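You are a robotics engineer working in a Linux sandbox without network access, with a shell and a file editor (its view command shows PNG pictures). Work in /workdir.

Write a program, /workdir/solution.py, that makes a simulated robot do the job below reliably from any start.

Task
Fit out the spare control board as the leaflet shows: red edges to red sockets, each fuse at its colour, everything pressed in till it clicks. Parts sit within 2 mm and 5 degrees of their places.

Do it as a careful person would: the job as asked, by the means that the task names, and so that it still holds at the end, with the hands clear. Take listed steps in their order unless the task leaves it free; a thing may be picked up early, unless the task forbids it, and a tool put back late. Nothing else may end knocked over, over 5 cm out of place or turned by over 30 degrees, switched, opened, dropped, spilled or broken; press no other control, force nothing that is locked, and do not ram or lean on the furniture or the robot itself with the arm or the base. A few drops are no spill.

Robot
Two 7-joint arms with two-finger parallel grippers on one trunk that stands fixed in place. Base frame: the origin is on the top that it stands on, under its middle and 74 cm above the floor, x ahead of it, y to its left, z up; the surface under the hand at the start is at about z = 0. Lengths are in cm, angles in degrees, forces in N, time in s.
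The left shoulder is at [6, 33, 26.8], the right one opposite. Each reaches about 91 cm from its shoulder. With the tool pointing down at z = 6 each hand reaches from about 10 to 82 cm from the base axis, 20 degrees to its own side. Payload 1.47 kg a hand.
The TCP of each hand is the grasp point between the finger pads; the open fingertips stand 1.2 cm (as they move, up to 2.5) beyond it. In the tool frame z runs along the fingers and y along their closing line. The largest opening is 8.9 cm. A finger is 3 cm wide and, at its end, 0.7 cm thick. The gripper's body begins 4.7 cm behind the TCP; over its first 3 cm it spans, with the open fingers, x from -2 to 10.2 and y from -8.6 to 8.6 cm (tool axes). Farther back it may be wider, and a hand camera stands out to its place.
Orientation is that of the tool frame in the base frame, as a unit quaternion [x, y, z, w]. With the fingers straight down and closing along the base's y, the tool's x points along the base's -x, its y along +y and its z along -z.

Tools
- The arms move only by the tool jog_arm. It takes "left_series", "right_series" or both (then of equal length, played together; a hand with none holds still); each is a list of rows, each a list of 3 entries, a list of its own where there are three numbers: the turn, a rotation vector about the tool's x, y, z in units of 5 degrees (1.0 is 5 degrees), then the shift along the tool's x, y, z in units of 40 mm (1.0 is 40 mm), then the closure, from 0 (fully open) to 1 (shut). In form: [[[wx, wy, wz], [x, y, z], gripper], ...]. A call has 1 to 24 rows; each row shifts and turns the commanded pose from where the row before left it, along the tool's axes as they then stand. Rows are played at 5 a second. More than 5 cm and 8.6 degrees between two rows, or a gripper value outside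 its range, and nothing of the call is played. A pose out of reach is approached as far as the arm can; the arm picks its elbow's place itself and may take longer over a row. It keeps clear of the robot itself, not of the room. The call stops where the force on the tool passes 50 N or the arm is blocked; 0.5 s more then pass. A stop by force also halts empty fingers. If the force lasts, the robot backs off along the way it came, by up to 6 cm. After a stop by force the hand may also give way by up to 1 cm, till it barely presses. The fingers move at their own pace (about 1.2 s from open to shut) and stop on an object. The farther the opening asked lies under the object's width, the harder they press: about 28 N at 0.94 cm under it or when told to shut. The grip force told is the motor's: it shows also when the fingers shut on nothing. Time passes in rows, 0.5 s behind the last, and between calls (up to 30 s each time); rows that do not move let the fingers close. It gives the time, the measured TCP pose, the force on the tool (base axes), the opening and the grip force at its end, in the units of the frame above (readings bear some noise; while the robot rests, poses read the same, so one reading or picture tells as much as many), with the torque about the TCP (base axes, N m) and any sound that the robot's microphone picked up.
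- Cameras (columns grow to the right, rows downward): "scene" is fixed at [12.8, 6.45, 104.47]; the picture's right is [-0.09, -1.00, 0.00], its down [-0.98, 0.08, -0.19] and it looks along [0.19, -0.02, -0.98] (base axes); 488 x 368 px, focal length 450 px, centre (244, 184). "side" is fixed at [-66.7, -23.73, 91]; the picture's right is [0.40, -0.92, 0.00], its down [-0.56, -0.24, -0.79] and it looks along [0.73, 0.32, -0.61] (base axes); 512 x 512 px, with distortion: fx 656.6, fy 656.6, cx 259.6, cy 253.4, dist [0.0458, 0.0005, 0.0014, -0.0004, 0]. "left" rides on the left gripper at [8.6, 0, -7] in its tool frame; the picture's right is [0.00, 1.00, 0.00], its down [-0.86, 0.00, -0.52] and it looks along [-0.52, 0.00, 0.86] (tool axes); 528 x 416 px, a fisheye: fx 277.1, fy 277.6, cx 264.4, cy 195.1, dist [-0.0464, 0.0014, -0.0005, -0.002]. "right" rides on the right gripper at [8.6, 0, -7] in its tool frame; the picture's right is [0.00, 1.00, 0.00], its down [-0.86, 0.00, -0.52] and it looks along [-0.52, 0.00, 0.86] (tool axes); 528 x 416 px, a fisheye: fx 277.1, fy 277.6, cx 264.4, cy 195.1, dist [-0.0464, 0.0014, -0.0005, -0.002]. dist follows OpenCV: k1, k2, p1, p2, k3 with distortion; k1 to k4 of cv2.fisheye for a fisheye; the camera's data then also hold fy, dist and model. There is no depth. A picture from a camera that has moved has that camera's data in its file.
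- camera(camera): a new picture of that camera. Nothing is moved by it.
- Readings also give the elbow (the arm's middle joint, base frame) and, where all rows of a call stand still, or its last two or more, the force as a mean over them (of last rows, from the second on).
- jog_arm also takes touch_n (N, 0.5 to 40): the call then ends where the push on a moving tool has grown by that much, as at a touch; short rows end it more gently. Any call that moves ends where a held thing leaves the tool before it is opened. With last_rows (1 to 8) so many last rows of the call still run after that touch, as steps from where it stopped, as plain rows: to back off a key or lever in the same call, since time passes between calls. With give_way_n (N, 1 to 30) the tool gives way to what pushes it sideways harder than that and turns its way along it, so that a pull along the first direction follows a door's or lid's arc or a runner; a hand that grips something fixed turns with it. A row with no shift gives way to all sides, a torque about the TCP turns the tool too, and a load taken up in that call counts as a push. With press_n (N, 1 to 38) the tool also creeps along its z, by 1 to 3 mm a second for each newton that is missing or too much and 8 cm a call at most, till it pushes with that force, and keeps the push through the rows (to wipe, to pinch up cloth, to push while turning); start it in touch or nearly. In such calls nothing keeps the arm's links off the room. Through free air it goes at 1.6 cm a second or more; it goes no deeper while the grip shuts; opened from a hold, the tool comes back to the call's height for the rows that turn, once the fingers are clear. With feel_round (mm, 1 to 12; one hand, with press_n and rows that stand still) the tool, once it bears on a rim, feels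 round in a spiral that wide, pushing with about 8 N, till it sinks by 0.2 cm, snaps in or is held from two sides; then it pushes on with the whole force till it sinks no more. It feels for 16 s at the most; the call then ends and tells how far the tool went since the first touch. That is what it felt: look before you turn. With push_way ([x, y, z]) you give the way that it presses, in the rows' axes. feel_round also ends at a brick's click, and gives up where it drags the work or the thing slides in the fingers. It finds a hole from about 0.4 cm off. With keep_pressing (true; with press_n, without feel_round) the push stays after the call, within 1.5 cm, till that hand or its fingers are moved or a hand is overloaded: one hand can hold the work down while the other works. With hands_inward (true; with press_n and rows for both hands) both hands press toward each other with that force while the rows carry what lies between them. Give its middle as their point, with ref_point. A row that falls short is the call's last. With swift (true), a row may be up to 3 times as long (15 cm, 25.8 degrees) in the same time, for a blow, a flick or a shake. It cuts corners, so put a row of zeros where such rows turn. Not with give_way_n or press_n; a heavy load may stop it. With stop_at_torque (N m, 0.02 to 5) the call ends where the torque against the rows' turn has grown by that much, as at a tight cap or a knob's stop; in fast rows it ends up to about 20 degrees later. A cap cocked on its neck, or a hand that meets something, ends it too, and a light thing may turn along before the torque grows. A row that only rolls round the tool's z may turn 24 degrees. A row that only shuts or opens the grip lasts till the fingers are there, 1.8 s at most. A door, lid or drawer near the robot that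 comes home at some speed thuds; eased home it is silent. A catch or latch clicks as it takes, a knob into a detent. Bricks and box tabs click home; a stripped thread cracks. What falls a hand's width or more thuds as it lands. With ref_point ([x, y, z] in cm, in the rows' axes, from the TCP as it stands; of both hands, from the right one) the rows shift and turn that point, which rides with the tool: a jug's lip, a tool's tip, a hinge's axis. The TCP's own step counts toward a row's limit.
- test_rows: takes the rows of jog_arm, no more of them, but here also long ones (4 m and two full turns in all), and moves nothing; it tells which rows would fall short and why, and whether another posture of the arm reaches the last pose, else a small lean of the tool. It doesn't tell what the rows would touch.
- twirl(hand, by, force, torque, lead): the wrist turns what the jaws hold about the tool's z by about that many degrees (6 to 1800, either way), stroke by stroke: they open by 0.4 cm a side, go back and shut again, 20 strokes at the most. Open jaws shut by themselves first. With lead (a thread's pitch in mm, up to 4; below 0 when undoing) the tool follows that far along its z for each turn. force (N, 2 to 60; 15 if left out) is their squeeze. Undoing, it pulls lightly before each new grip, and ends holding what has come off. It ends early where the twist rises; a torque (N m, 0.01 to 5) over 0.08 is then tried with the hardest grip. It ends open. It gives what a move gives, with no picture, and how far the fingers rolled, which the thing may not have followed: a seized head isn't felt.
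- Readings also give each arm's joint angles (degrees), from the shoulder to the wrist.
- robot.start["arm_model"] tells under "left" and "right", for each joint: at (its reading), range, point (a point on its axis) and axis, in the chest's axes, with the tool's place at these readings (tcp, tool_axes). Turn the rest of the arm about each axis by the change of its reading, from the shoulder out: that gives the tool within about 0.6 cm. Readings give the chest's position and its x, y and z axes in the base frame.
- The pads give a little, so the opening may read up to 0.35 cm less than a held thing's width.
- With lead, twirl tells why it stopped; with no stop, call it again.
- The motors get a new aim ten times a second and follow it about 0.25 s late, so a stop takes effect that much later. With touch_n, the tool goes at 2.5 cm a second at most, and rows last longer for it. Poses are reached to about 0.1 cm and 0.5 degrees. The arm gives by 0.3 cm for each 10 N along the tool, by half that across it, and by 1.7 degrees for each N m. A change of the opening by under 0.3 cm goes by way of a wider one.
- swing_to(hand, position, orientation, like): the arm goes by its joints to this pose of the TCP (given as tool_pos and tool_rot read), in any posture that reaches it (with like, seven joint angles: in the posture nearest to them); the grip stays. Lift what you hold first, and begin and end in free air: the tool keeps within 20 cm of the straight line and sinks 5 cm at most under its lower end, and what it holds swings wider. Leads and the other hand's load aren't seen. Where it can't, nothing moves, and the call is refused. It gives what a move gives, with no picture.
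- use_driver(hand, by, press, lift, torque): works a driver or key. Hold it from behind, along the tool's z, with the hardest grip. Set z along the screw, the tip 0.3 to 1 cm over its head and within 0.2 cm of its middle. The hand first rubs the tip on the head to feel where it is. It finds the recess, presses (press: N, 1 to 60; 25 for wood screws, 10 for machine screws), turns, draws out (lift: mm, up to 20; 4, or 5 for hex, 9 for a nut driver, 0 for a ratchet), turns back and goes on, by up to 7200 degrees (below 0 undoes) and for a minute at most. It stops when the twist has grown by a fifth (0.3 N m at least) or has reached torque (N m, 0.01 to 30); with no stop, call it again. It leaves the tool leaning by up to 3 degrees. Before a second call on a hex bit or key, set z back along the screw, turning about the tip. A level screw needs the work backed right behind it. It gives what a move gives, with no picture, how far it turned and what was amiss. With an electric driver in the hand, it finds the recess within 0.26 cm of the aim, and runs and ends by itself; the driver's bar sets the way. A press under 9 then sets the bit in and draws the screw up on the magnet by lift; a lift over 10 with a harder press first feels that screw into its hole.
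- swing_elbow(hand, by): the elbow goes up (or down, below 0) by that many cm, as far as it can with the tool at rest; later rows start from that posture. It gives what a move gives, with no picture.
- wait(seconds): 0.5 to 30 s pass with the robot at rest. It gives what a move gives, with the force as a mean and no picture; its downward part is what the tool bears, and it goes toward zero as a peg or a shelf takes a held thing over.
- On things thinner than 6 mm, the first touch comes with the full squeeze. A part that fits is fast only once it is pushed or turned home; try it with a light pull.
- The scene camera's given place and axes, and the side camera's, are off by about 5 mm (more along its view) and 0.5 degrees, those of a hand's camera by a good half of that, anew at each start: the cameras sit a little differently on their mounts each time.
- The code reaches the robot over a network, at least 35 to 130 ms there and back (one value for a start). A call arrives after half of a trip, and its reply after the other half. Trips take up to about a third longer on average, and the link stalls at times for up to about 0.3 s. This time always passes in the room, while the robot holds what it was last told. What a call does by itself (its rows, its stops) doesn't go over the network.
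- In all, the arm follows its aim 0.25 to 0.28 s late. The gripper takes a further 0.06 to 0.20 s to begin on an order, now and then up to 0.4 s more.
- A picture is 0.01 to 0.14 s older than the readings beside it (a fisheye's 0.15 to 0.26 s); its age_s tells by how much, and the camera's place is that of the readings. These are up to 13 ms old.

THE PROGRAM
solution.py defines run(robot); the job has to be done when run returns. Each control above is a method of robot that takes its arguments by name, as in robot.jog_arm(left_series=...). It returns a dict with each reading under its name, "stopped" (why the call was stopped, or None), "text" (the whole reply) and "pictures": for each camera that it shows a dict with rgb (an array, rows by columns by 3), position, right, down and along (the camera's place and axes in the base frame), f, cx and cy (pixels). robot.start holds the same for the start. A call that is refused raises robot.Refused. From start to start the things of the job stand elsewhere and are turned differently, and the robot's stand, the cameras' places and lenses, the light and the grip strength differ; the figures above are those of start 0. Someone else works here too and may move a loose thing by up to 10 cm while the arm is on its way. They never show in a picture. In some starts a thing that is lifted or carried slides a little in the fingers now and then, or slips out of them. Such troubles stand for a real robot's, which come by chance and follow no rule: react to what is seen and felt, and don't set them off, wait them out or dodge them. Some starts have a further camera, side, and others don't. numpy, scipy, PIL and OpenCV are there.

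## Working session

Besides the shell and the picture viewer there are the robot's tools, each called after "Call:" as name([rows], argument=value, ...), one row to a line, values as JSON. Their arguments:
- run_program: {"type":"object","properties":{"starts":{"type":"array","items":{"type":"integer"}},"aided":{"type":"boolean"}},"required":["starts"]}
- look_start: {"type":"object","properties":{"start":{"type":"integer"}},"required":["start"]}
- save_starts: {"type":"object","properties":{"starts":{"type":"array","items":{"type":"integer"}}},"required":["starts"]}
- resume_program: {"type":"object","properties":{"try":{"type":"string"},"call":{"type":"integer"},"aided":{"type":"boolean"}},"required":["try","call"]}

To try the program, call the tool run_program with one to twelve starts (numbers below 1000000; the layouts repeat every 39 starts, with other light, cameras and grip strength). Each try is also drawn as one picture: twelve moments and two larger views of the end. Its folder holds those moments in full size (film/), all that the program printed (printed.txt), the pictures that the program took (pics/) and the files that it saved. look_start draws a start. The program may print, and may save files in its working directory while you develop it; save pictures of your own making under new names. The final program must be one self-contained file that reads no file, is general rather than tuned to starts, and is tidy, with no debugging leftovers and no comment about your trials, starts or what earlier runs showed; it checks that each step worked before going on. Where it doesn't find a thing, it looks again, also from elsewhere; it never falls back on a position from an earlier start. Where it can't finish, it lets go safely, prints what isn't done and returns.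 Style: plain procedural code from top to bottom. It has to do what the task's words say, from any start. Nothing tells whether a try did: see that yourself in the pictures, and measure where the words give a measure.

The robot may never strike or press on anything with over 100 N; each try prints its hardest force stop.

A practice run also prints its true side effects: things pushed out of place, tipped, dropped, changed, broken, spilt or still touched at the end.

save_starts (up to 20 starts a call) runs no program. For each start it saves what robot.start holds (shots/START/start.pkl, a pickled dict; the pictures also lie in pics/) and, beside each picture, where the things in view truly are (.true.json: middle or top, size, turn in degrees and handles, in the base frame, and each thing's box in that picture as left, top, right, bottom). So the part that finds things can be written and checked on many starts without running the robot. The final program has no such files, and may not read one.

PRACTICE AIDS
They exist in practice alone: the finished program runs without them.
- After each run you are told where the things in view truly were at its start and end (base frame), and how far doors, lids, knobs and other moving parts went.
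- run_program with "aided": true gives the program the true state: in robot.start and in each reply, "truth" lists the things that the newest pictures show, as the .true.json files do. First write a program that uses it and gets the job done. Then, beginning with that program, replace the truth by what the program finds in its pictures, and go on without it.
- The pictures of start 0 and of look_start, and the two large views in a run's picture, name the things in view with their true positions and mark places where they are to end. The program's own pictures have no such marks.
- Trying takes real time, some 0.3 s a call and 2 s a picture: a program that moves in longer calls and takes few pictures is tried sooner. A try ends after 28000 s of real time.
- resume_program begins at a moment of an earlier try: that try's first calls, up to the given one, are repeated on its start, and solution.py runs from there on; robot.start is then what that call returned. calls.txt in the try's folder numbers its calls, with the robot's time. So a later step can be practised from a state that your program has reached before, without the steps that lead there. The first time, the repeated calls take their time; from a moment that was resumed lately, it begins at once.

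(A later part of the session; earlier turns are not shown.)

```bash
cd /workdir && wc -l src/*.py && cat src/job.py
```

```text
   278 src/arm.py
    82 src/dev.py
    44 src/dev2.py
    67 src/devlib.py
    24 src/e1.py
    35 src/e2.py
    20 src/e3.py
    30 src/e4.py
    15 src/e5.py
    20 src/e6.py
    26 src/e7.py
    42 src/e8.py
    32 src/ex.py
   348 src/finding.py
   100 src/geom.py
   139 src/grasp.py
    16 src/head.py
   456 src/job.py
   158 src/models.py
   146 src/motion.py
   234 src/parts.py
   325 src/plan.py
    56 src/pmodels.py
   141 src/search.py
   153 src/views.py
   237 src/vision.py
    14 src/x1.py
    22 src/x2.py
    35 src/x3.py
    21 src/x4.py
    18 src/x5.py
     1 src/x6.py
     9 src/x7.py
     8 src/x8.py
  3352 total
# ---------------------------------------------------------------- taking, fitting and laying down parts

# How many moves, and how many seconds, one part may take.
ATTEMPTS, PATIENCE = 20, 1200
# Where to try in turn to get the pins in: how far along the hand camera's view, and how far across it.
SEARCH = [(0, 0), (0.15, 0), (-0.15, 0), (0, 0.14), (0, -0.14)]


def hover(hand, tool, postures):
    """Brings the tool to a stand above this pose, in a posture from which it can go straight down to it."""
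    take_up(hand)
    goal = raised(tool, HOVER)
    above, reached = solve_postures(hand, goal, postures)
    above = above[reached][:4]
    costs = np.abs(above - joints_of(hand)).max(1) / 100 + np.arange(len(above)) / 2
    return travel(hand, goal, above[np.argsort(costs)])


def back_off(hand, height=5.0):
    jog(hand, raised(state["tool"][hand], height), step=1.5, touch_n=15)


def height_over(hand, goal):
    return state["tool"][hand][2, 3] - goal[2, 3]


def holds(hand, move):
    return -0.4 < state["readings"][hand + "_finger_gap"] - move["width"] < 0.3


def carries(hand, move):
    """Whether the fingers still have the part, though maybe not as they took it."""
    return holds(hand, move) or state["readings"][hand + "_finger_gap"] > 0.15


def let_go(hand, move, part, tight=False):
    """Opens the fingers a little and lifts them clear."""
    part["pose"] = state["tool"][hand] @ part["in_hand"]
    set_gap(hand, opening_for(max(move["width"], state["readings"][hand + "_finger_gap"]), tight))
    state["held"][hand] = None
    state["parts"].append(part)
    back_off(hand)


def note_held(part, move, sure_way):
    """Notes how the part lies in the shut fingers; sure_way is the direction along which its place is best known."""
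    tool, gripped = state["tool"][move["hand"]], move["centre"]
    in_hand = inverse(tool) @ part["pose"]
    rot = tilting(in_hand[:3, move["axis"]], [0, np.sign(in_hand[1, move["axis"]]), 0]) @ in_hand[:3, :3]
    part["in_hand"] = frame(rot, apply(in_hand, gripped) * [1, 0, 1] - rot @ gripped)
    part["sure way"] = sure_way @ tool[:3, :3]
    state["held"][move["hand"]] = part


def bear_down(hand, move, goal):
    """Sets the nearly shut fingertips on the circuit board round a low shield, so that they get all of its height."""
    set_gap(hand, move["width"] + 0.2)
    creep(hand, raised(goal, -0.25), step=0.05, touch_n=2.5)
    trace("pushed", hand, goal)


def pull_out(hand, goal, height):
    """Draws the held part straight up to this height over its seat."""
    for _ in range(4):
        if height_over(hand, goal) < height - 0.2:
            jog(hand, shifted(state["tool"][hand], (height - height_over(hand, goal)) * UP), step=0.2)


def pick(part, move):
    """Takes the part and lifts it; tells whether it is in the hand."""
    hand = move["hand"]
    if not hover(hand, part["pose"] @ move["tool"], move["postures"][0]):
        return False
    opening = opening_for(move["width"], tight=state["clicked"])
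    set_gap(hand, opening)
    for height, spread in ((4.0, 0.25), (1.0, 0.08)):
        stopped = creep(hand, raised(part["pose"] @ move["tool"], height))["stopped"]
        view = None if stopped else look(hand)
        if stopped or not (refit(part, [view], spread) or screened(part, view)):
            back_off(hand, HOVER - height)
            lose(part, centre_of(part))
            return False
    goal = part["pose"] @ move["tool"]
    touched = creep(hand, raised(goal, 0.5), raised(goal, min(0, move["bite"] - 0.3)), step=0.25, touch_n=5)["stopped"]
    if touched and 0.03 < height_over(hand, goal) < 0.4:
        creep(hand, raised(goal, -0.06), step=0.1, touch_n=12)
    trace("at grasp", hand, goal)
    if apart(state["tool"][hand], goal)[0] < 0.4:
        if part["kind"] == "radio module" and move["width"] < 2:
            bear_down(hand, move, goal)
        set_gap(hand, 0)
    if not holds(hand, move):
        set_gap(hand, opening)
        back_off(hand)
        lose(part, centre_of(part))
        return False
    note_held(part, move, UP)
    forget(part)
    note_obstacles()
    if state["clicked"]:
        pull_out(hand, goal, 1.0)
    back_off(hand)
    return True


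def hand_over(part, give):
    """Passes the held part to the other hand; tells whether that one now holds it."""
    take, model = give["taker"], MODELS[part["kind"]]
    first, second = give["hand"], take["hand"]
    if not travel(first, give["meeting"] @ give["tool"], give["meeting_postures"][0]) or not holds(first, give):
        return False
    views = [look(first)]
    if not measure_held(part, views[0]):
        return False
    tool = state["tool"][first]
    part["pose"] = tool @ part["in_hand"]
    set_gap(second, take["width"] + 1.0)
    before = drawn_back(part["pose"] @ take["tool"], MEETING_GAP)
    if not travel(second, before, solve_postures(second, before, give["meeting_postures"][1])[0]):
        return False
    for distance in (3.0, 1.0):
        if creep(second, drawn_back(part["pose"] @ take["tool"], distance), touch_n=4)["stopped"]:
            break
        views = [views[0], look(second)]
        anchor = (part["pose"], 30 * in_axes(firmness_of([0.15, 0.04, 0.15], [1, 6, 1]), tool))
        part["pose"] = fit(model, part["pose"], views, [(MEDIUM, 3), (FINE, 4)], anchor, views[0]["fingers"])[0]
        trace("meeting", part, (difference(part["pose"], anchor[0]), judge(part["kind"], part["pose"], views[1:], views[0]["fingers"])))
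    else:
        goal = part["pose"] @ take["tool"]
        creep(second, goal, step=0.25, touch_n=3)
        trace("at grasp", second, goal)
        if apart(state["tool"][second], goal)[0] < 0.25 and holds(first, give):
            set_gap(second, 0)
    taken = holds(second, take)
    if taken:
        note_held(part, take, tool[:3, 1])
        state["held"][first] = None
    set_gap(*((first, opening_for(give["width"])) if taken else (second, opening_for(take["width"]))))
    jog(second, before, step=2, touch_n=10)
    take_up(second if taken else first)
    return taken


def measure_held(part, view):
    """Finds in the hand's own view where the part sits in the fingers; tells whether it is as it should be."""
    kind = part["kind"]
    model, tool, screens = MODELS[kind], view["tool"], scenery()
    known = tool @ part["in_hand"]
    loose = 30 * in_axes(firmness_of([0.4, 0.06, 0.4], [1.5, 12, 1.5]), tool)
    T = fit(model, known, [view], [(ROUGH, 4), (MEDIUM, 4)], (known, loose), screens, 20)[0]
    ray = unit(apply(T, middle_of(model)) - view["camera"][:3, 3])
    slid = np.linalg.norm(np.cross(ray, apply(T, middle_of(model)) - apply(known, middle_of(model))))
    way = tool[:3, :3] @ part["sure way"]
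    loose[:3, :3] += 30 * np.outer(way, way) / (0.04 + max(0, slid - 0.1)) ** 2
    T = fit(model, T, [view], [(MEDIUM, 2), (FINE, 5)], (known, loose), screens)[0]
    hardly_visible, patches = view["gap"] < 0.8, make_patches([view], model, known, 20, screens)
    if patches and not hardly_visible:
        firm = 30 * in_axes(firmness_of([0.06, 0.04, 0.06], [1, 1.5, 1]), tool)
        unmoved = fit(model, known, [view], [(MEDIUM, 2), (FINE, 4)], (known, firm), screens)[0]
        results = [compare(model, pose, patches[0], FINE, False) for pose in (T, unmoved)]
        if all(results) and results[0]["cost"] > 0.89 * results[1]["cost"]:
            T, slid = unmoved, 0
    verdict = judge(kind, T, [view], screens)
    trace("held", part, (inverse(tool) @ T, slid, verdict))
    if hardly_visible:
        recognised = verdict["share"] > 0.5 and slid > 0.25
    else:
        recognised = verdict["share"] > 0.3 and (kind not in DRIVERS or verdict["hue"] > 0.25)
        recognised |= max(verdict["share"], verdict["fine"]) > 0.1 and verdict["hue"] > 0.75 and slid < 0.2
    if recognised:
        part["in_hand"] = inverse(tool) @ T
    return recognised or hardly_visible


def aim_at_seat(part, move):
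    """The tool pose that seats the held part, as the hand's camera shows part and board; None if the part is lost."""
    view = look(move["hand"])
    if not holds(move["hand"], move) or not measure_held(part, view):
        return None
    screens = scenery()[1:] + [(MODELS[part["kind"]], view["tool"] @ part["in_hand"])]
    anchor = (state["board"], 50 * firmness_of([0.08, 0.08, 0.04], 0.15))
    board = fit(MODELS["board"], state["board"], [view], [(MEDIUM, 2), (FINE, 3)], anchor, screens)[0]
    goal = board @ inverse(state["board"]) @ move["goal"] @ inverse(part["in_hand"])
    trace("over seat", move["hand"], (goal, board))
    return goal


def push_in(hand, goal, entry, force, spiral):
    """Lowers the pins into the socket and presses; where they bear on its rim, they feel for the holes."""
    above = shifted(goal, (entry + 0.15) * UP)
    for _ in range(3):
        creep(hand, above)
        if np.linalg.norm(difference(state["tool"][hand], above)[:2]) < 0.07:
            break
    trace("at grasp", hand, goal)
    state["clicked"] = False
    creep(hand, shifted(goal, -0.1 * UP), step=0.1, touch_n=5)
    trace("pushed", hand, goal)
    pressing = {"rest": 5, "press_n": force, "push_way": (-state["tool"][hand][2, :3]).tolist()}
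    if not state["clicked"] and height_over(hand, goal) > 0.2:
        jog(hand, feel_round=spiral, **pressing)
        trace("pushed", hand, goal)
    if not state["clicked"] and height_over(hand, goal) < entry - 0.2:
        jog(hand, **pressing)
        trace("pushed", hand, goal)


def insert(part, move, rim):
    """Lines the held part up over its seat and pushes it in; tells whether it clicked in its place."""
    hand, entry, in_rows = move["hand"], rim - move["goal"][2, 3], part["kind"] in ON_PIN_ROWS
    creep(hand, shifted(move["goal"] @ inverse(part["in_hand"]), (entry + 2.2) * UP))
    goal = aim_at_seat(part, move)
    at_first = part["in_hand"]
    for along, across in SEARCH:
        if goal is not None:
            creep(hand, shifted(goal, (entry + 0.45) * UP))
            goal = aim_at_seat(part, move)
        if goal is None or height_over(hand, goal) > entry + 0.9 or apart(part["in_hand"], at_first)[1] > 15:
            return False
        sideways = unit(goal[:3, 1] * [1, 1, 0])
        offset = along * np.cross(sideways, UP) + (0.4 if in_rows else 1) * across * sideways
        push_in(hand, shifted(goal, offset), entry, 20 if part["kind"] == "host module" else 15, 1.5 if in_rows else 2)
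        beside = in_rows and abs(difference(state["tool"][hand], goal)[:3] @ sideways) > 0.16
        if state["clicked"] and not beside and height_over(hand, goal) < 0.55:
            return True
        pull_out(hand, goal, entry + 0.45)
    return False


def set_down(part, move, pose):
    """Lowers the held part to this pose till it touches, and lets go."""
    hand = move["hand"]
    creep(hand, raised(pose @ inverse(part["in_hand"]), 1.5))
    measure_held(part, look(hand))
    goal = pose @ inverse(part["in_hand"])
    creep(hand, raised(goal, 0.5))
    for _ in range(2):
        creep(hand, raised(goal, -0.3), step=0.15, touch_n=3)
        if height_over(hand, goal) < 0.2:
            break
    let_go(hand, move, part)


def press_home(part):
    """Presses on the part with the shut fingertips; tells whether it clicked."""
    top = apply(part["pose"], MODELS[part["kind"]]["bounds"][1] * UP)
    fingers = make_model(finger_boxes(0)[:2] + finger_boxes(0)[3:5])
    tools = np.array([frame(turn("z", heading(part["pose"]) + yaw) @ POINT_DOWN, top + finger_tip(0) * UP)
                      for yaw in range(0, 360, 30)])
    risks = risk_of(separation(tools, fingers, solids_near([BENCH] + scenery([part]), top, 5)))
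    grasps = [{"cost": risk, "tool": inverse(part["pose"]) @ tool, "width": 0} for risk, tool in zip(risks, tools)]
    for move in with_hands(grasps, [part["pose"]])[:2]:
        hand, goal = move["hand"], part["pose"] @ move["tool"]
        if hover(hand, goal, move["postures"][0]):
            set_gap(hand, 0)
            jog(hand, shifted(goal, UP), touch_n=6)
            look(hand)
            jog(hand, shifted(goal, 0.3 * UP), shifted(goal, -1.5 * UP), step=0.15, touch_n=20)
            back_off(hand)
            break
    return state["clicked"]


def shove(part):
    """Pushes the part a little way, so that it lies differently; it has to be looked for afterwards."""
    move = plan_shove(part)
    trace("shove", part, move)
    if move is not None and hover(move["hand"], drawn_back(move["start"], RUN_IN), move["postures"]):
        hand, start = move["hand"], move["start"]
        set_gap(hand, 0)
        creep(hand, drawn_back(start, RUN_IN), drawn_back(start, 0.6), touch_n=4)
        if apart(state["tool"][hand], start)[0] < 1:
            creep(hand, start, step=0.2, touch_n=4)
        if apart(state["tool"][hand], start)[0] < 0.4:
            creep(hand, move["end"], step=0.3, touch_n=4)
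        jog(hand, drawn_back(state["tool"][hand], RUN_IN), touch_n=10)
        back_off(hand)
    lose(part, centre_of(part))


def near_seat(part, seat):
    middle = middle_of(MODELS[part["kind"]])
    offset = apply(part["pose"], middle) - apply(seat, middle)
    trace("off seat", part, (np.linalg.norm(offset[:2]), offset[2], apart(part["pose"], seat)[1]))
    return np.linalg.norm(offset[:2]) < 0.3 and offset[2] < 0.7 and apart(part["pose"], seat)[1] < 10


def sits_true(part, seat):
    """Whether a clicked part is not beside its socket, twisted or aslant; after many setbacks, less will do."""
    offset = apply(inverse(seat), centre_of(part)) - middle_of(MODELS[part["kind"]])
    slant, twist = np.degrees(np.arccos(min(1, part["pose"][2, 2]))), heading(inverse(seat) @ part["pose"])
    slack = 1 + max(0, state["setbacks"] - 3) / 4
    trace("sits", offset, slant)
    if part["kind"] in ON_PIN_ROWS and (abs(offset[0]) > 0.14 * slack or slant > 4 * slack):
        return False
    return np.linalg.norm(offset[:2]) < 0.2 * slack and abs(twist) < 3.8 * slack


def shows_seated(part, seat, views, least_hue):
    """Whether the views show the part in its seat, the right way round."""
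    model, screens = MODELS[part["kind"]], scenery([part])
    anchor = (seat, 30 * firmness_of([0.3, 0.3, 0.06], 8))
    part["pose"] = fit(model, seat, views, [(ROUGH, 3), (MEDIUM, 3), (FINE, 4)], anchor, screens)[0]
    verdict = judge(part["kind"], part["pose"], views, screens)
    trace("seated", part, verdict)
    alike = (verdict["good"] or verdict["share"] > 0.3) and verdict["hue"] > least_hue
    return alike and verdict["lead"] > -0.1 and near_seat(part, seat)


def confirm_seated(part, seat):
    """Looks at a part that has clicked, if need be from elsewhere too; tells whether it sits right."""
    if shows_seated(part, seat, [look(state["active"])], 0.56) and sits_true(part, seat):
        return True
    if shows_seated(part, seat, close_views(seat[:3, 3] + UP, radius_of(part["kind"])), 0.4):
        return sits_true(part, seat)
    lose(part, seat[:3, 3])
    return False


def put_aside(part, move, pose):
    """Lays the part, if it is still held, on a free spot, the same side up as in this pose."""
    hand = move["hand"]
    jog(hand, rest=4)
    part["pose"] = state["tool"][hand] @ part["in_hand"]
    spots, spot_costs = free_spots(part, 48)
    poses = spots @ resting_pose(part["kind"], pose[2, :3])
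    costs, postures = arm_options(hand, poses @ inverse(part["in_hand"]), move["width"])
    ways = np.array([apart(T, part["pose"]) for T in poses])
    costs += spot_costs + ways @ [1 / 15, 1 / 120]
    for i in np.argsort(costs)[:3]:
        tool = poses[i] @ inverse(part["in_hand"])
        if carries(hand, move) and hover(hand, tool, postures[i]) and carries(hand, move):
            set_down(part, move, poses[i])
            return
    if carries(hand, move):
        jog(hand, shifted(state["tool"][hand], -state["tool"][hand][2, 3] * UP), step=0.4, touch_n=3)
        let_go(hand, move, part)
    state["held"][hand] = None
    lose(part, state["tool"][hand][:3, 3])


def carry(part, move, rim):
    """Takes the part to its seat or to a better spot; tells whether it now sits in its seat."""
    if not pick(part, move):
        return False
    if "taker" in move:
        origin = part["pose"]
        if not hand_over(part, move):
            put_aside(part, move, origin)
            return False
        move = move["taker"]
    hand, goal = move["hand"], move["goal"]
    over_goal = holds(hand, move) and hover(hand, goal @ inverse(part["in_hand"]), move["postures"][-1])
    if not (over_goal and holds(hand, move)):
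        put_aside(part, move, goal)
    elif not move["fitting"]:
        set_down(part, move, goal)
    elif insert(part, move, rim):
        let_go(hand, move, part, tight=True)
        return confirm_seated(part, goal)
    else:
        back_off(hand, 4.0)
        put_aside(part, move, goal)
        reconsider(part)
        state["hints"].append((part["kind"], goal[:3, 3]))
    return False


def advance(part, place, rim):
    """Brings the part one move nearer to its place; tells whether it now sits there."""
    for seat in seat_poses(part["kind"], place):
        if near_seat(part, seat) and state["clicked"] and sits_true(part, seat):
            return True
        if near_seat(part, seat) and not state["clicked"] and press_home(part):
            return confirm_seated(part, seat)
    moved, move = plan_move(part, place)
    trace("plan", moved, move)
    if move is None or (move["cost"] > 18 and state["setbacks"] % 2 == 0):
        shove(part)
        return False
    return carry(moved, move, rim)


def empty_hands():
    """Lays down whatever is still held after a mishap."""
    for hand, part in state["held"].items():
        if part is not None:
            back_off(hand)
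            put_aside(part, {"hand": hand, "width": state["readings"][hand + "_finger_gap"]}, part["pose"])


def fit_part(kind, place, rim):
    """Finds a part of this kind and fits it in its place; tells whether that worked."""
    state["clicked"], begun = False, state["readings"]["clock"]
    for attempt in range(ATTEMPTS):
        if state["readings"]["clock"] - begun > PATIENCE:
            break
        state["setbacks"], state["wall margin"] = max(0, attempt - 1), WALL_MARGINS[0]
        try:
            part = find_part(kind)
            if part is None:
                return False
            if advance(part, place, rim):
                part["seated"] = True
                part["pose"] = min(seat_poses(kind, place), key=lambda seat: apart(seat, part["pose"])[1])
                return True
        except (state["robot"].Refused, np.linalg.LinAlgError, ValueError) as mishap:
            trace("mishap", kind, mishap)
            print(f"Trouble with the {kind}: {mishap}")
            empty_hands()
    return False


def prepare(robot):
    state.clear()
    state.update(robot=robot, readings=dict(robot.start), random=np.random.default_rng(0), clicked=False, setbacks=0,
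                 active="left", parts=[], holders=[], hints=[], tried=[], closure={hand: 0.0 for hand in HANDS},
                 held={hand: None for hand in HANDS}, mount={hand: np.eye(4) for hand in HANDS},
                 sightings={hand: [] for hand in HANDS}, fingertips={})
    state["wall margin"] = WALL_MARGINS[0]
    state["tool"] = {hand: tool_pose(hand) for hand in HANDS}
    state["arms"] = {hand: read_arm_model(hand) for hand in HANDS}
    pictures = robot.start["pictures"]
    state["camera_in_tool"] = {hand: inverse(tool_pose(hand)) @ camera_frame(pictures[hand]) for hand in HANDS}


def look_round():
    """Gets to know the bench and the large parts on it; tells whether the board was found."""
    views = first_look()
    if views is None:
        return False
    note_obstacles()
    state["parking"] = {hand: choose_parking(hand) for hand in HANDS}
    survey(views, first_time=True)
    views.clear()
    for kind in ("fan bridge", "host module"):
        find_part(kind)
    check_board()
    return True


def run(robot):
    prepare(robot)
    if not look_round():
        print("The board was not found; nothing is fitted.")
        return
    for number, step in enumerate(STEPS):
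        if not fit_part(*step):
            print("Not fitted:", ", ".join(kind for kind, _, _ in STEPS[number:]))
            break
    else:
        print("All parts are fitted.")
    for hand in HANDS:
        park(hand)
```

```bash
cd /workdir && cat src/finding.py
```

```text
# ---------------------------------------------------------------- looking round

# For each manner of looking, what the tool's tilts cost.
TILT_COSTS = {"above": {-31: 0, -15: 0.7, 0: 2}, "close": {15: 0, 0: 0.4, 28: 0.8, -20: 1.2},
              "board": {0: 0, 15: 1, -15: 1}}


def sight_cost(cameras, target):
    """Low for camera places from which nothing known stands before the target."""
    ways = cameras - target
    lengths = np.linalg.norm(ways, axis=1)[:, None, None]
    points = target + ways[:, None] / lengths * (2.5 + (lengths - 2.5) * np.linspace(0, 1, 14)[:, None] ** 1.5)
    tall = np.minimum(box_distance(points, state["walls"]).min(1), ball_gap(points, np.zeros(14), stand_balls()))
    return 8 * (tall < 0.3) + 1.5 * (box_distance(points, state["low boxes"]).min(1) < 0)


def view_of(target, distance, manner, earlier=(), hands=HANDS, spread=45):
    """A picture of the target, from a side that the earlier views have not had; None if no hand gets near."""
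    off_axis = np.radians({"above": 31, "close": 22, "board": 15}[manner])
    azimuths = np.arange(0, 360, 30) + state["random"].uniform(0, 30)
    turns = [turn("z", azimuth) @ POINT_DOWN @ turn("y", -tilt) for tilt in TILT_COSTS[manner] for azimuth in azimuths]
    lens = state["camera_in_tool"]["left"][:3, 3]
    for reach in (distance, distance + 8, distance + 18):
        local = lens + reach * np.array([-np.sin(off_axis), 0, np.cos(off_axis)])
        poses = np.array([frame(rot, target - rot @ local) for rot in turns])
        cameras = poses[:, :3, :3] @ lens + poses[:, :3, 3]
        penalties = np.repeat(list(TILT_COSTS[manner].values()), len(azimuths)) + sight_cost(cameras, target)
        for view in earlier:
            alike = np.clip((cameras - target) @ unit(view["camera"][:3, 3] - target) / reach, -1, 1)
            penalties += np.maximum(0, spread - np.degrees(np.arccos(alike))) / 3
        options = []
        for hand in sorted(hands, key=lambda hand: hand != state["active"]):
            if not options or options[0][0] > 4.5:
                found = find_postures(hand, poses, [[0, 0, 0.8, 2.6]], state["parking"][other_hand(hand)], 1.2, 7)
                for T, (postures, costs), penalty in zip(poses, found, penalties):
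                    way = np.abs((postures - joints_of(hand)) * [1, 1, 1, 1, 0.7, 0.7, 0.4]).max(1) / 60
                    totals = 0.6 * costs + way + penalty + 1.0 * (hand != state["active"])
                    if len(totals) and penalty < 8:
                        options.append((totals.min(), hand, T, postures[np.argsort(totals)]))
                options.sort(key=lambda option: option[0])
        for _, hand, T, postures in options[:3]:
            take_up(hand)
            if state["closure"][hand] < 1:
                set_gap(hand, 0)
            if travel(hand, T, postures):
                return look(hand)
    return None


def note_room(views):
    """Finds the leaflet anew, and lists it with the walls round the bench and the room behind and over the mast."""
    board, leaflet = state["board"], find_leaflet(views)
    state["leaflet"] = leaflet
    state["walls"] = [(board @ frame(None, [0, 92, 0]), np.array([300, 50, 300])),
                      (board @ frame(None, [-111, 0, 0]), np.array([50, 300, 300])),
                      (board @ frame(None, [95, 32, 13]), np.array([28, 12, 14])),
                      (frame(None, [-62, 0, 0]), np.array([50, 22, 300])),
                      (frame(None, [0, 0, 130]), np.array([300, 300, 50])),
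                      (leaflet @ PANEL @ frame(None, [0, 16.2, -0.2]), np.array([21, 16.3, 0.5])),
                      (leaflet @ frame(None, [0, 5, 6.7]), np.array([21, 5, 6.6]))]


def first_look():
    """Finds the board and the leaflet, with the hands high and their cameras turned this way and that."""
    views = [make_view(name, picture) for name, picture in state["readings"]["pictures"].items()]
    for hand in HANDS:
        state["closure"][hand] = 1.0
    wrist = frame(None, [0, 0, -17])
    high = {hand: shifted(T, max(0, 30 - T[2, 3]) * UP) for hand, T in state["tool"].items()}
    for pitch, roll in ((35, 0), (10, 25), (10, -25), (-20, 0)):
        for hand in HANDS:
            jog(hand, high[hand] @ wrist @ frame(turn("x", roll) @ turn("y", pitch)) @ inverse(wrist), step=3)
            views.append(look(hand))
        state["board"] = find_board(views)
        if state["board"] is not None:
            note_room(views)
            return views
    return None


def board_views(hand):
    """Close pictures of the board from three sides, each of which improves what is known of the camera's mount."""
    views = []
    for _ in range(3):
        view = view_of(apply(state["board"], [0, 0, 1.5]), 15, "board", views, [hand], 30)
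        if view is not None:
            sight_board(view)
            calibrate()
            views.append(view)
    return views


def recalibrate(close, views):
    """Fits the board anew in its close views, now that the mounts are nearly known; the fingertips help."""
    for hand in HANDS:
        sight_fingertips(hand, views)
    for _ in range(3):
        state["sightings"] = {hand: [] for hand in HANDS}
        for view in close:
            sight_board(view)
        calibrate()
    trace("calibrated", state["fingertips"], state["mount"])


def survey(views, first_time=False):
    """Looks over the whole bench, finds the holders and maps what else lies there."""
    close = []
    for hand, places in zip(HANDS, ([(-27, -12), (-27, 10), (0, 10)], [(0, -14), (27, -12), (27, 10)])):
        if first_time:
            close += board_views(hand)
        targets = [np.maximum(apply(state["board"], [x, y, 0]), [14, -np.inf, 0]) for x, y in places]
        views += filter(None, [view_of(target, 30, "above") for target in targets])
    views = [view for view in views if view["name"] in HANDS] + close
    if first_time:
        recalibrate(close, views)
        for view in views:
            view["camera"] = view["nominal"] @ state["mount"][view["name"]]
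        note_room(views)
    state["holders"], state["tried"] = find_holders(views), []
    clear_map()
    update_map(views)
    note_obstacles()


def glance(at):
    """Maps the surroundings of a place anew."""
    update_map(list(filter(None, [view_of(at * [1, 1, 0], 30, "above")])))
    note_obstacles()


def settled(kind, T):
    """The pose levelled, where it is nearly so, and set on what it lies on."""
    model, rises = MODELS[kind], np.arange(-0.34, 0.35, 0.02)
    middle = apply(T, middle_of(model))
    rot = T[:3, :3] @ tilting(unit(T[2, :3] * (np.abs(T[2, :3]) > 0.075)), T[2, :3])
    levelled = frame(rot, middle - rot @ middle_of(model))
    ground = solids_near([BENCH] + scenery(state["parts"]), middle, radius_of(kind) + 4)
    gaps = separation([shifted(levelled, rise * UP) for rise in rises], model, ground)
    lowest = (gaps.min(1, initial=9) > -0.015).argmax()
    sure = lowest > 0 and (gaps[lowest - 1].argmin() == 0 or abs(rises[lowest]) < 0.15)
    return shifted(levelled, sure * rises[lowest] * UP)


def refit(part, views, spread):
    """Fits a part that lies still to new views, and tells whether it is there."""
    kind, T, screens = part["kind"], part["pose"], scenery([part])
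    for levels in ([(ROUGH, 3), (MEDIUM, 3)], [(FINE, 4)]):
        T = settled(kind, T)
        anchor = (T, 30 * firmness_of([spread, spread, 0.04], [2, 2, 40 * spread]))
        T = fit(MODELS[kind], T, views, levels, anchor, screens)[0]
    verdict = judge(kind, T, views, screens)
    trace("refit", part, (T, verdict))
    distance, angle = apart(T, part["pose"])
    likely = verdict["fine"] > 0.15 and verdict["hue"] > 0.75 and verdict["lead"] > 0.1
    likely |= verdict["fine"] > 0.5 and verdict["share"] > 0.65 and verdict["lead"] > -0.1
    there = verdict["good"] or (likely and distance < 0.15 and angle < 3)
    if there:
        part["pose"] = T
    return there


def screened(part, view):
    """Whether known things stand before nearly all of the part in this view."""
    model = MODELS[part["kind"]]
    for patch in make_patches([view], model, part["pose"], 4, scenery([part])):
        depth, number = cast(model, part["pose"], view, patch["window"], 1)[:2]
        return ((number >= 0) & (depth < patch_layer(patch, 1, 1)[2] + 0.1)).sum() < 0.25 * (number >= 0).sum()
    return False


def loose_parts():
    return [part for part in state["parts"] if not part["seated"]]


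def forget(part):
    state["parts"] = [other for other in state["parts"] if other is not part]


def lose(part, at):
    """Notes that a part is not where it was thought to be, and where to look for it first."""
    forget(part)
    state["hints"].append((part["kind"], np.array(at)))
    state["tried"] = [place for place in state["tried"] if np.linalg.norm(place - at) > 15]


def still_wanted(kind):
    return COUNTS[kind] - sum(part["kind"] == kind and part["seated"] for part in state["parts"])


def is_new_part(kind, T, verdict):
    """Whether a part in this pose is clearly seen, and is none of the things already known."""
    core = apply(T, MODELS[kind]["centres"][0] if kind == "fan bridge" else middle_of(MODELS[kind]))
    known = any(np.linalg.norm(core - centre_of(part)) < 1 for part in state["parts"])
    buried = len(solids_near(scenery(), core, 0.01)[0])
    clear = verdict["good"] and verdict["fine"] > 0.35 and verdict["hue"] > 0.35
    return clear and verdict["gain"] > min(60 * radius_of(kind) ** 2, 250) and not known and not buried


def identify(views, near):
    """The part that best explains the strange thing near this point, or None."""
    steps = np.arange(-2, 2.1, 0.1)
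    points = grid(near[0] + steps, near[1] + steps, near[2:])[:, :, 0]
    areas = np.mean([[sampled(view, layer * view["judged"], points).sum() / 100 for layer in cv2.split(view["strange"])]
                     for view in views], 0)
    best, most = None, 0
    for kind in KEY_COLOURS:
        own, known = hue_layer(areas, kind), sum(part["kind"] == kind for part in state["parts"])
        wanted = still_wanted(kind) and (known < COUNTS[kind] or own > 0.3 * areas[0])
        coloured = own > 0.25 * min(1.0, 0.3 * areas[0]) + 0.4 * areas[1:].max()
        plain = (kind in DRIVERS or kind == "radio module") and areas[1:].max() < 0.35 * areas[0]
        if wanted and (coloured or plain) and areas[0] > 0.5 * min(radius_of(kind), 3) ** 2:
            T = recognise(views, near, kind)
            verdict = judge(kind, T, views, scenery())
            trace("identify", (kind, near, areas), (T, verdict))
            if is_new_part(kind, T, verdict) and verdict["gain"] > most:
                best, most = {"kind": kind, "pose": T, "seated": False}, verdict["gain"]
    return best


def close_views(at, size):
    """Pictures from two sides of a thing of this radius."""
    views = []
    for _ in range(2):
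        views += filter(None, [view_of(at, 13 + 1.6 * size, "close", views)])
    return views


def inspect(at, size):
    """Looks closely at a place, and brings what is known of the things there up to date."""
    state["tried"].append(at)
    views = close_views(at, size)
    if len(views) < 2:
        return
    for holder in state["holders"]:
        if np.abs(apply(inverse(holder["pose"]), at)[:2] / (11, 8)).max() < 1:
            T, share = fit_flat(MODELS[holder["kind"]], holder["pose"], views, scenery([holder]))
            holder["pose"] = T if share > 0.15 else holder["pose"]
    for part in loose_parts():
        if np.linalg.norm((centre_of(part) - at)[:2]) < 4 and not refit(part, views, 0.2):
            forget(part)
    update_map(views)
    done = []
    for _ in range(4):
        peaks = [peak for peak in map_peaks(state["map"]["layers"][..., 0], 0.5, 0.15)[0]
                 if np.linalg.norm((peak - at)[:2]) < 3.5 + size
                 and all(np.linalg.norm(peak - other) > 1.5 for other in done)]
        if not peaks:
            break
        peak = min(peaks, key=lambda peak: np.linalg.norm(peak - at))
        part = identify(views, peak)
        if part is None or np.linalg.norm(centre_of(part) - peak) < radius_of(part["kind"]):
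            done.append(peak)
        if part is not None:
            same = [other for other in loose_parts() if other["kind"] == part["kind"]]
            if len(same) >= still_wanted(part["kind"]):
                forget(same[0])
            state["parts"].append(part)
            refit(part, views, 0.1)
            update_map(views)
    for part in loose_parts():
        part["inspected"] = part.get("inspected") or np.linalg.norm((centre_of(part) - at)[:2]) < 1 + 1.2 * size
    note_obstacles()


def reconsider(part):
    """Recognises afresh a part that has been laid down, in case it was mistaken how it lies."""
    if any(part is other for other in state["parts"]):
        forget(part)
        inspect(centre_of(part), radius_of(part["kind"]))


def likeliest_place(kind):
    """Where on the map a part of this kind most likely lies, and how likely."""
    layers, sigma = state["map"]["layers"], 0.45 * radius_of(kind)
    own = hue_layer(layers, kind)
    layer = own + (0.6 * layers[..., 0] - 0.5 * layers[..., 1:].max(-1) if kind == "radio module"
                   else 0.1 * layers[..., 0])
    places, heights = map_peaks(layer, sigma, 0.02)
    for place in state["tried"]:
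        heights = heights * np.where(np.linalg.norm((places - place)[:, :2], axis=1) < 2.5, 0.15, 1)
    return (places[heights.argmax()], heights.max()) if len(places) else (None, 0)


def least_seen_place():
    chart = state["map"]
    local = apply(inverse(state["board"]), chart["points"])
    unseen = chart["inside"] * np.exp(-chart["weight"] / 0.15) * (np.abs(local[..., :2]) < (44, 26)).all(-1)
    unseen = blur(unseen, 3 / CELL) * state["random"].uniform(0.5, 1, unseen.shape)
    return chart["points"].reshape(-1, 3)[unseen.argmax()]


def check_board():
    """Inspects whatever unknown thing lies on the board."""
    for _ in range(3):
        peaks = [peak for peak in map_peaks(state["map"]["layers"][..., 0], 0.5, 0.4)[0]
                 if (np.abs(apply(inverse(state["board"]), peak)[:2]) < (10, 7)).all()
                 and all(np.linalg.norm((peak - place)[:2]) > 1.5 for place in state["tried"])]
        if peaks:
            inspect(peaks[0], 1.5)


def check_seat(kind, at):
    """Looks for a part lost at this place on its own socket, where its colours may not stand out from the board's."""
    seats = [state["board"] @ frame(None, place) for other, place, _ in STEPS if other == kind]
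    seat, model = seats[-still_wanted(kind)], MODELS[kind]
    if sum(part["kind"] == kind for part in state["parts"]) == COUNTS[kind] or np.linalg.norm(seat[:2, 3] - at[:2]) > 5:
        return
    views, screens = close_views(seat[:3, 3] + UP, radius_of(kind)), scenery()
    if len(views) < 2:
        return
    update_map(views)
    poses = [recognise(views, seat[:3, 3] + UP, kind)]
    for T in (seat, shifted(seat, 0.5 * UP)):
        anchor = (T, 30 * firmness_of(0.4, 15))
        poses.append(fit(model, T, views, [(ROUGH, 4), (MEDIUM, 4), (FINE, 4)], anchor, screens)[0])
    verdicts = [judge(kind, T, views, screens) for T in poses]
    for T, verdict in sorted(zip(poses, verdicts), key=lambda pair: -pair[1]["fine"] * pair[1]["gain"]):
        trace("identify", (kind, at, UP), (T, verdict))
        if is_new_part(kind, T, verdict) and verdict["share"] + verdict["fine"] > 1.42:
            state["parts"].append({"kind": kind, "pose": T, "seated": False, "inspected": True})
            return


def find_part(kind):
    """A loose part of this kind, seen from close by; None if it is nowhere to be found."""
    while state["hints"]:
        lost, at = state["hints"].pop()
        glance(at)
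        check_board()
        check_seat(lost, at)
    for attempt in range(1, 30):
        known = [part for part in loose_parts() if part["kind"] == kind]
        part = min(known, key=lambda part: apart(part["pose"], state["board"])[0], default=None)
        place, likelihood = likeliest_place(kind)
        if part is not None and part.get("inspected"):
            return part
        if part is not None:
            part["inspected"] = True
            inspect(centre_of(part), radius_of(kind))
        elif attempt % 10 == 0:
            survey([])
        elif place is None or (likelihood < 0.1 and attempt % 2):
            glance(least_seen_place())
        else:
            inspect(place, radius_of(kind))
    return None
```

```bash
cd /workdir && cat src/plan.py
```

```text
# ---------------------------------------------------------------- planning a move: grasp, hand and where to

HOVER, MEETING_GAP, SHOVE, RUN_IN = 5.5, 13, 4.0, 4.0
# Spare room kept from the leaflet and the walls; it is given up bit by bit for a part that lies close to them.
WALL_MARGINS = (2.0, 0.5, -1.0)


def bounding_box(model, T):
    lo, hi = model["bounds"]
    return T @ frame(None, (lo + hi) / 2), (hi - lo) / 2


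def note_obstacles():
    """Lists, as boxes, all the low things that the arms must keep off."""
    things = scenery()
    if "map" in state:
        layers = state["map"]["layers"]
        for layer, half, height in ((layers[..., 0], 1.0, 2.2), (hue_layer(layers, "fan bridge"), 2.5, 4.0)):
            stray = make_model([block("grey", 0, 0, 2 * half, 2 * half, -0.7, height - 0.7)])
            things += [(stray, frame(None, point)) for point in map_peaks(layer, 0.6, 0.35)[0][:25]]
    state["low boxes"] = [bounding_box(model, T) for model, T in things]


def place_among(kind, pose, things, grow=0.0):
    """The pose, with the solids that stand round a part of this kind there."""
    middle = apply(pose, middle_of(MODELS[kind]))
    return pose, solids_near([BENCH] + things, middle, min(radius_of(kind), 3.5) + 4.5, grow)


def raised(tool, height):
    """The tool pose this much higher, along the steepest way that keeps the fingers beside what they grip."""
    return shifted(tool, height * unit(UP - tool[2, 1] * tool[:3, 1]))


def arm_options(hand, tools, width):
    """For each tool pose, what it costs the arm to come down to it, and its postures."""
    other = state["parking"][other_hand(hand)]
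    knuckles = [[0, side * (width / 2 + 1.5), -3.5, 2.0] for side in (-1, 1)]
    postures, costs = zip(*find_postures(hand, tools, knuckles, other, 0.4, 10))
    costs = np.array([0.35 * min(each, default=np.inf) for each in costs])
    good = np.flatnonzero(costs < np.inf)
    if len(good):
        above, reached = solve_postures(hand, [raised(tools[i], HOVER) for i in good], [postures[i][0] for i in good])
        gaps = clearances(hand, above, [[0, side * (width / 2 + 0.4), 0.8, 2.2] for side in (-1, 1)], other).min(1)
        costs[good] += np.where(reached & (gaps > -0.3), np.maximum(1 - gaps, 0), np.inf)
    return costs, postures


def with_hands(grasps, poses):
    """The better of the grasps, each with a hand, that an arm can make with the part in all these poses; best first."""
    moves = []
    for first in range(0, len(grasps), 24):
        if any(move["cost"] < grasps[first]["cost"] + 1.5 * len(poses) for move in moves):
            break
        for hand in HANDS:
            options = [dict(grasp, hand=hand, postures=[]) for grasp in grasps[first:first + 24]]
            for pose in poses:
                if options:
                    tools = [pose @ option["tool"] for option in options]
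                    costs, postures = arm_options(hand, tools, options[0]["width"])
                    options = [dict(option, cost=option["cost"] + cost, postures=option["postures"] + [found])
                               for option, cost, found in zip(options, costs, postures) if cost < np.inf]
            moves += options
    for move in moves:
        move["cost"] += 0.25 * (move["hand"] != state["active"])
        move["cost"] += state["random"].uniform(0, 0.01 + 0.5 * state["setbacks"])
    return sorted(moves, key=lambda move: move["cost"])


def seat_poses(kind, place):
    seat = state["board"] @ frame(None, place)
    return [seat, seat @ HALF_TURN] if kind in EITHER_WAY_ROUND else [seat]


def plan_fitting(part, place):
    """The best way to take the part straight to its seat, or None."""
    kind, others, moves = part["kind"], scenery([part]), []
    start = place_among(kind, part["pose"], others, 0.08)
    for seat in seat_poses(kind, place):
        grasps = find_grasps(kind, [start, place_among(kind, seat, others)], pressing=True)
        moves += [dict(move, goal=seat, fitting=True) for move in with_hands(grasps, [part["pose"], seat])]
    return min(moves, key=lambda move: move["cost"], default=None)


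def drawn_back(tool, distance):
    return tool @ frame(None, [0, 0, -distance])


def hands_apart(first, second):
    """Least gap between the bodies of two hands at these tool poses."""
    others = np.c_[apply(second, HAND_BALLS[:, :3]), HAND_BALLS[:, 3]]
    return ball_gap(apply(first, HAND_BALLS[:, :3])[None], HAND_BALLS[:, 3], others)[0]


def arms_apart(hand, joints, other):
    """Least gap between the two arms in these postures, but for that between their hands."""
    arm = state["arms"][hand]
    gaps = np.linalg.norm(arm_balls(hand, joints)[0][:, None] - arm_balls(other_hand(hand), other)[0], axis=-1)
    in_hand = arm["links"] == 6
    return (gaps - arm["radii"][:, None] - arm["radii"])[~(in_hand[:, None] & in_hand)].min()


def plan_meeting(give, take):
    """Where, low over the bench, both hands can hold the part: its cost, the part's pose and the arms' postures."""
    random, count = state["random"], 3000
    poses = np.tile(np.eye(4), (count, 1, 1))
    poses[:, :3, :3] = Rotation.from_quat(random.normal(size=(count, 4))).as_matrix()
    spots = random.uniform([-36, -22, 6], [36, 10, 20], (count, 3))
    poses[:, :3, 3] = apply(state["board"], spots)
    own = spots[:, 2] / 8 + 1.5 * (np.abs(spots[:, :2]) < (12, 9)).all(1)
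    costs = own.copy()
    for move in (give, take):
        along = poses[:, :3, :3] @ move["tool"][:3, 2]
        wrists = poses[:, :3, 3] - 20 * along
        reach = np.linalg.norm(wrists - state["arms"][move["hand"]]["points"][0], axis=1)
        costs += 1.5 * along[:, 2] + ((reach - 40) / 20) ** 2 + np.maximum(9 - wrists[:, 2], 0)
    chosen = np.argsort(costs)[:40]
    poses, own = poses[chosen], own[chosen]
    fingers = [[0, 0, 1.5, 3.5]]
    giving, taking = (find_postures(move["hand"], poses @ move["tool"], fingers, None, 1.5, 8) for move in (give, take))
    best = (np.inf, None, None)
    for pose, cost, (first, first_costs), (second, second_costs) in zip(poses, own, giving, taking):
        if len(first) and len(second):
            room = arms_apart(give["hand"], first[0], second[0])
            cost += 0.5 * (first_costs[0] + second_costs[0]) + np.maximum(8 - room, 0) / 2
            if room > 3 and cost < best[0]:
                before, reached = solve_postures(take["hand"], drawn_back(pose @ take["tool"], MEETING_GAP), second[0])
                margin = joint_margin(take["hand"], np.vstack([before, second[:1]])).min()
                if reached[0] and margin > 10 and clearances(take["hand"], before, fingers, first[0]).min() > 0:
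                    best = (cost, pose, (first[:1], before))
    return best


def plan_handing(part, place):
    """The best way to pick the part up with one hand and fit it with the other, or None."""
    kind, others, takers = part["kind"], scenery([part]), []
    if kind not in WAISTS:
        return None
    start = place_among(kind, part["pose"], others, 0.08)
    givers = with_hands(find_grasps(kind, [start], (-20, WAISTS[kind])), [part["pose"]])
    for seat in seat_poses(kind, place):
        grasps = find_grasps(kind, [place_among(kind, seat, others)], (WAISTS[kind] - 0.13, 20), True)
        found = with_hands(grasps[:10], [seat]) or with_hands(grasps, [seat])
        takers += [dict(move, goal=seat, fitting=True) for move in found]
    pairs = sorted(((give["cost"] + take["cost"], give, take) for give in givers for take in takers
                    if give["hand"] != take["hand"]), key=lambda pair: pair[0])
    moves = []
    for cost, give, take in pairs[:60]:
        room = hands_apart(give["tool"], take["tool"])
        if room > 1.5 and len(moves) < 3:
            more, meeting, postures = plan_meeting(give, take)
            moves.append(dict(give, cost=cost + 0.4 * more + max(0, 3 - room), taker=take,
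                              meeting=meeting, meeting_postures=postures))
    return min((move for move in moves if move["cost"] < np.inf), key=lambda move: move["cost"], default=None)


def resting_pose(kind, up):
    model, rot = MODELS[kind], tilting(np.array(up, float), UP)
    return frame(rot, -rot @ middle_of(model) * [1, 1, 0] - (bounding_corners(model) @ rot[2]).min() * UP)


def free_spots(part, count):
    """Frames on bare bench, turned at random, with room for the part and the fingers; and what each costs."""
    chart = state["map"]
    points = chart["points"][::3, ::3] * [1, 1, 0]
    bare = chart["inside"] & (chart["weight"] > 0.15) & (blur(chart["layers"][..., 0].copy(), 1) < 0.25)
    room = cv2.distanceTransform(np.pad(bare, 1).astype(np.uint8), cv2.DIST_L2, 5)[1:-1:3, 1:-1:3] * CELL
    room = np.minimum(room, box_distance(points, [bounding_box(model, T) for model, T in scenery([part])]))
    room -= radius_of(part["kind"])
    way = sum(np.linalg.norm(points - T[:3, 3], axis=-1) for T in (part["pose"], state["board"]))
    costs = np.maximum(5 - room, 0) / 3 + way / 80
    well_inside = (np.abs(apply(inverse(state["board"]), points)[..., :2] - [0, -4]) < (42, 22)).all(-1)
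    points, costs = points[well_inside], (costs + 20 * (room < 2.2))[well_inside]
    chosen = np.argsort(costs + state["random"].exponential(2.5, len(costs)))[:count]
    return np.array([frame(turn("z", 137.5 * i), points[k]) for i, k in enumerate(chosen)]), costs[chosen]


def best_at_spots(moves, poses):
    """For each of the part's poses, the cheapest of a few of these moves, its cost and its postures there."""
    few = [move for hand in HANDS for move in [move for move in moves if move["hand"] == hand][:2]]
    options = [arm_options(move["hand"], poses @ move["tool"], move["width"]) for move in few]
    table = np.array([move["cost"] + costs for move, (costs, _) in zip(few, options)])
    return table.min(0), [(few[k], options[k][1][i]) for i, k in enumerate(table.argmin(0))]


def next_moves(kind, rest, place, others):
    """The moves with which a part that rests like this could go on toward its seat, and what that costs besides."""
    fitting = []
    for seat in seat_poses(kind, place):
        fitting += with_hands(find_grasps(kind, [rest, place_among(kind, seat, others)], pressing=True), [seat])
    upright = place_among(kind, resting_pose(kind, UP), [])
    ways = [(fitting, 0), (with_hands(find_grasps(kind, [rest, upright])[:1], []), 6)]
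    if kind in WAISTS:
        ways.append((with_hands(find_grasps(kind, [rest], (-20, WAISTS[kind]))[:1], []), 4))
    ways = [(sorted(moves, key=lambda move: move["cost"]), extra) for moves, extra in ways if moves]
    return min(ways, key=lambda way: way[0][0]["cost"] + way[1], default=None)


def plan_setting_down(part, place):
    """The best way to lay the part on a free spot so that it is easier to fit from there, or None."""
    kind, others, moves = part["kind"], scenery([part]), []
    start = place_among(kind, part["pose"], others, 0.08)
    spots, spot_costs = free_spots(part, 48)
    flat, on_end = [(0, 1, 0), (0, -1, 0)], [(1, 0, 0), (-1, 0, 0)]
    for ups in ([flat] if kind in FUSES.values() else [[UP], flat + on_end, [-UP]]) + [[part["pose"][2, :3]]]:
        for up in ups:
            rest = place_among(kind, resting_pose(kind, up), [])
            first = with_hands(find_grasps(kind, [start, rest]), [part["pose"]])
            if first:
                second, extra = next_moves(kind, rest, place, others) or (first, 10)
                costs, chosen = best_at_spots(first, spots @ rest[0])
                costs = costs + spot_costs + best_at_spots(second, spots @ rest[0])[0] + extra
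                move, postures = chosen[costs.argmin()]
                if costs.min() < np.inf:
                    moves.append(dict(move, cost=costs.min(), goal=spots[costs.argmin()] @ rest[0], fitting=False,
                                      postures=move["postures"] + [postures]))
        if moves:
            break
    return min(moves, key=lambda move: move["cost"], default=None)


def elbow_room(points):
    """How far these points lie from the robot's stand, the walls and the low things."""
    stand = ball_gap(points[:, None], np.zeros(1), stand_balls())
    return np.min([stand, box_distance(points, state["walls"]), box_distance(points, state["low boxes"]) + 6], 0)


def shove_ways(part, samples):
    """The first and last tool poses of shoves, and how they shift the part.

    A sample is the bearing, the run-up, the sideways offset, the height of the lowest corner and the tool's angles.
    """
    bearings = np.radians(samples[:, 0])
    ways = np.c_[np.cos(bearings), np.sin(bearings), np.zeros(len(samples))]
    starts = np.tile(np.eye(4), (len(samples), 1, 1))
    starts[:, :3, :3] = Rotation.from_euler("ZYX", samples[:, 4:], degrees=True).as_matrix() @ POINT_DOWN
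    lowest = np.outer(np.clip(-8 * starts[:, 2, 0], -1.5, 1.5), [1, 0, 0]) + finger_tip(0) * UP
    tips = centre_of(part) * [1, 1, 0] - ways * samples[:, 1:2] + np.cross(UP, ways) * samples[:, 2:3]
    starts[:, :3, 3] = tips + UP * samples[:, 3:4] - (starts[:, :3, :3] @ lowest[..., None])[..., 0]
    ends = starts.copy()
    ends[:, :3, 3] += ways * (samples[:, 1:2] + SHOVE)
    return starts, ends, SHOVE * ways


def hand_room(tools):
    """Least gap of the hand, at each of these poses, from the robot's stand, the walls and the bench."""
    def placed(points):
        return points @ tools[:, :3, :3].transpose(0, 2, 1) + tools[:, None, :3, 3]

    centres, radii = placed(HAND_BALLS[:, :3]), HAND_BALLS[:, 3]
    nearest = np.minimum(box_distance(centres, state["walls"]) - state["wall margin"], centres[..., 2])
    tips = ball_gap(placed(np.array([[x, 0, finger_tip(0)] for x in (-1.5, 1.5)])), np.zeros(2), stand_balls())
    return np.min([(nearest - radii).min(1), ball_gap(centres, radii, stand_balls()) - 0.7, tips + 0.6], 0)


def shove_costs(part, samples):
    """Low for shoves that meet the part well, touch nothing else and leave it in the open."""
    model, middle, fingers = MODELS[part["kind"]], centre_of(part), finger_sweep(0)
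    own = solids_near([(model, part["pose"])], middle, 20)
    others = solids_near([BENCH] + scenery([part]), middle, radius_of(part["kind"]) + SHOVE + 3)
    starts, ends, shifts = shove_ways(part, samples)
    costs = lean_cost(starts) - np.minimum(elbow_room(middle + shifts), 14) / 2 + 2 * samples[:, 2] ** 2
    costs += 60 * np.maximum(0.25 - separation(starts, fingers, own).min(1), 0)
    costs += 15 * np.maximum(0.8 - np.minimum(hand_room(starts), hand_room(ends)), 0)
    pushed, depths, gaps = np.tile(part["pose"], (len(samples), 1, 1)), 0, np.inf
    for share in np.linspace(0, 1, 10):
        tools = starts + share * (ends - starts)
        pushed[:, :3, 3] = part["pose"][:3, 3] + 0.25 * UP + share * shifts
        depths = np.maximum(depths, -separation(tools, fingers, own).min(1))
        gaps = np.minimum(gaps, separation(tools, fingers, others))
        costs += 0.4 * (separation(pushed, model, others).min(1) < 0)
    return costs + 3 * risk_of(gaps) + 40 * np.maximum(0.2 - depths, 0) - 2 * np.minimum(depths, 1)


def plan_shove(part):
    """A push with the shut fingertips toward the open, for a part that cannot be gripped where it lies; or None."""
    random, heights = state["random"], apply(part["pose"], bounding_corners(MODELS[part["kind"]]))[:, 2]
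    least = np.array([-180, 0.8, -0.6, max(heights.min(), 0.1), -180, -58, -12])
    most = np.array([540, radius_of(part["kind"]) + 2.5, 0.6, max(heights.max() - 0.2, 0.3), 540, 58, 12])
    samples = random.uniform(least, most, (6000, 7))
    samples = samples[np.argsort(-np.minimum(hand_room(shove_ways(part, samples)[0]), 0.8), kind="stable")[:800]]
    best = samples[np.argsort(shove_costs(part, samples))[:100]]
    for spread in (1, 0.7, 0.5, 0.3, 0.2):
        steps = random.normal(0, spread * np.array([25, 0.6, 0.3, 0.1, 20, 6, 6]), (len(best), 8, 7))
        samples = np.clip(best[:, None] + steps * (np.arange(8) > 0)[:, None], least, most)
        best = samples[np.arange(len(best)), shove_costs(part, samples.reshape(-1, 7)).reshape(-1, 8).argmin(1)]
    (starts, ends, _), costs, moves = shove_ways(part, best), shove_costs(part, best), []
    for hand in HANDS:
        (first, postures), (second, _) = (arm_options(hand, drawn_back(tools, RUN_IN), 0) for tools in (starts, ends))
        moves += [{"hand": hand, "cost": cost, "start": start, "end": end, "postures": found}
                  for cost, start, end, found in zip(costs + first + second, starts, ends, postures) if cost < 15]
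    return min(moves, key=lambda move: move["cost"], default=None)


def best_move(part, place):
    best = None
    for planner, extra, good_enough in ((plan_fitting, 0, 4), (plan_handing, 1, 10), (plan_setting_down, 2, 0)):
        move = planner(part, place)
        if move is not None and (best is None or move["cost"] + extra < best["cost"]):
            best = dict(move, cost=move["cost"] + extra)
        if best is not None and best["cost"] < good_enough:
            break
    return best


def plan_move(part, place):
    """What to move next, and how: the part itself, or else a loose neighbour that is in its way."""
    note_obstacles()
    for margin in WALL_MARGINS:
        state["wall margin"] = margin
        best = best_move(part, place)
        if best is not None:
            break
    if best is None:
        state["wall margin"] = WALL_MARGINS[0]
    if best is None or (state["setbacks"] > 2 and state["random"].uniform() < 0.5):
        ends, reach = (centre_of(part), apply(state["board"], place)), radius_of(part["kind"]) + 1.5
        for other in loose_parts():
            near = any(len(solids_near([(MODELS[other["kind"]], other["pose"])], end, reach)[0]) for end in ends)
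            move = plan_setting_down(other, PLACES[other["kind"]]) if near and other is not part else None
            if move is not None:
                return other, move
    return part, best
```

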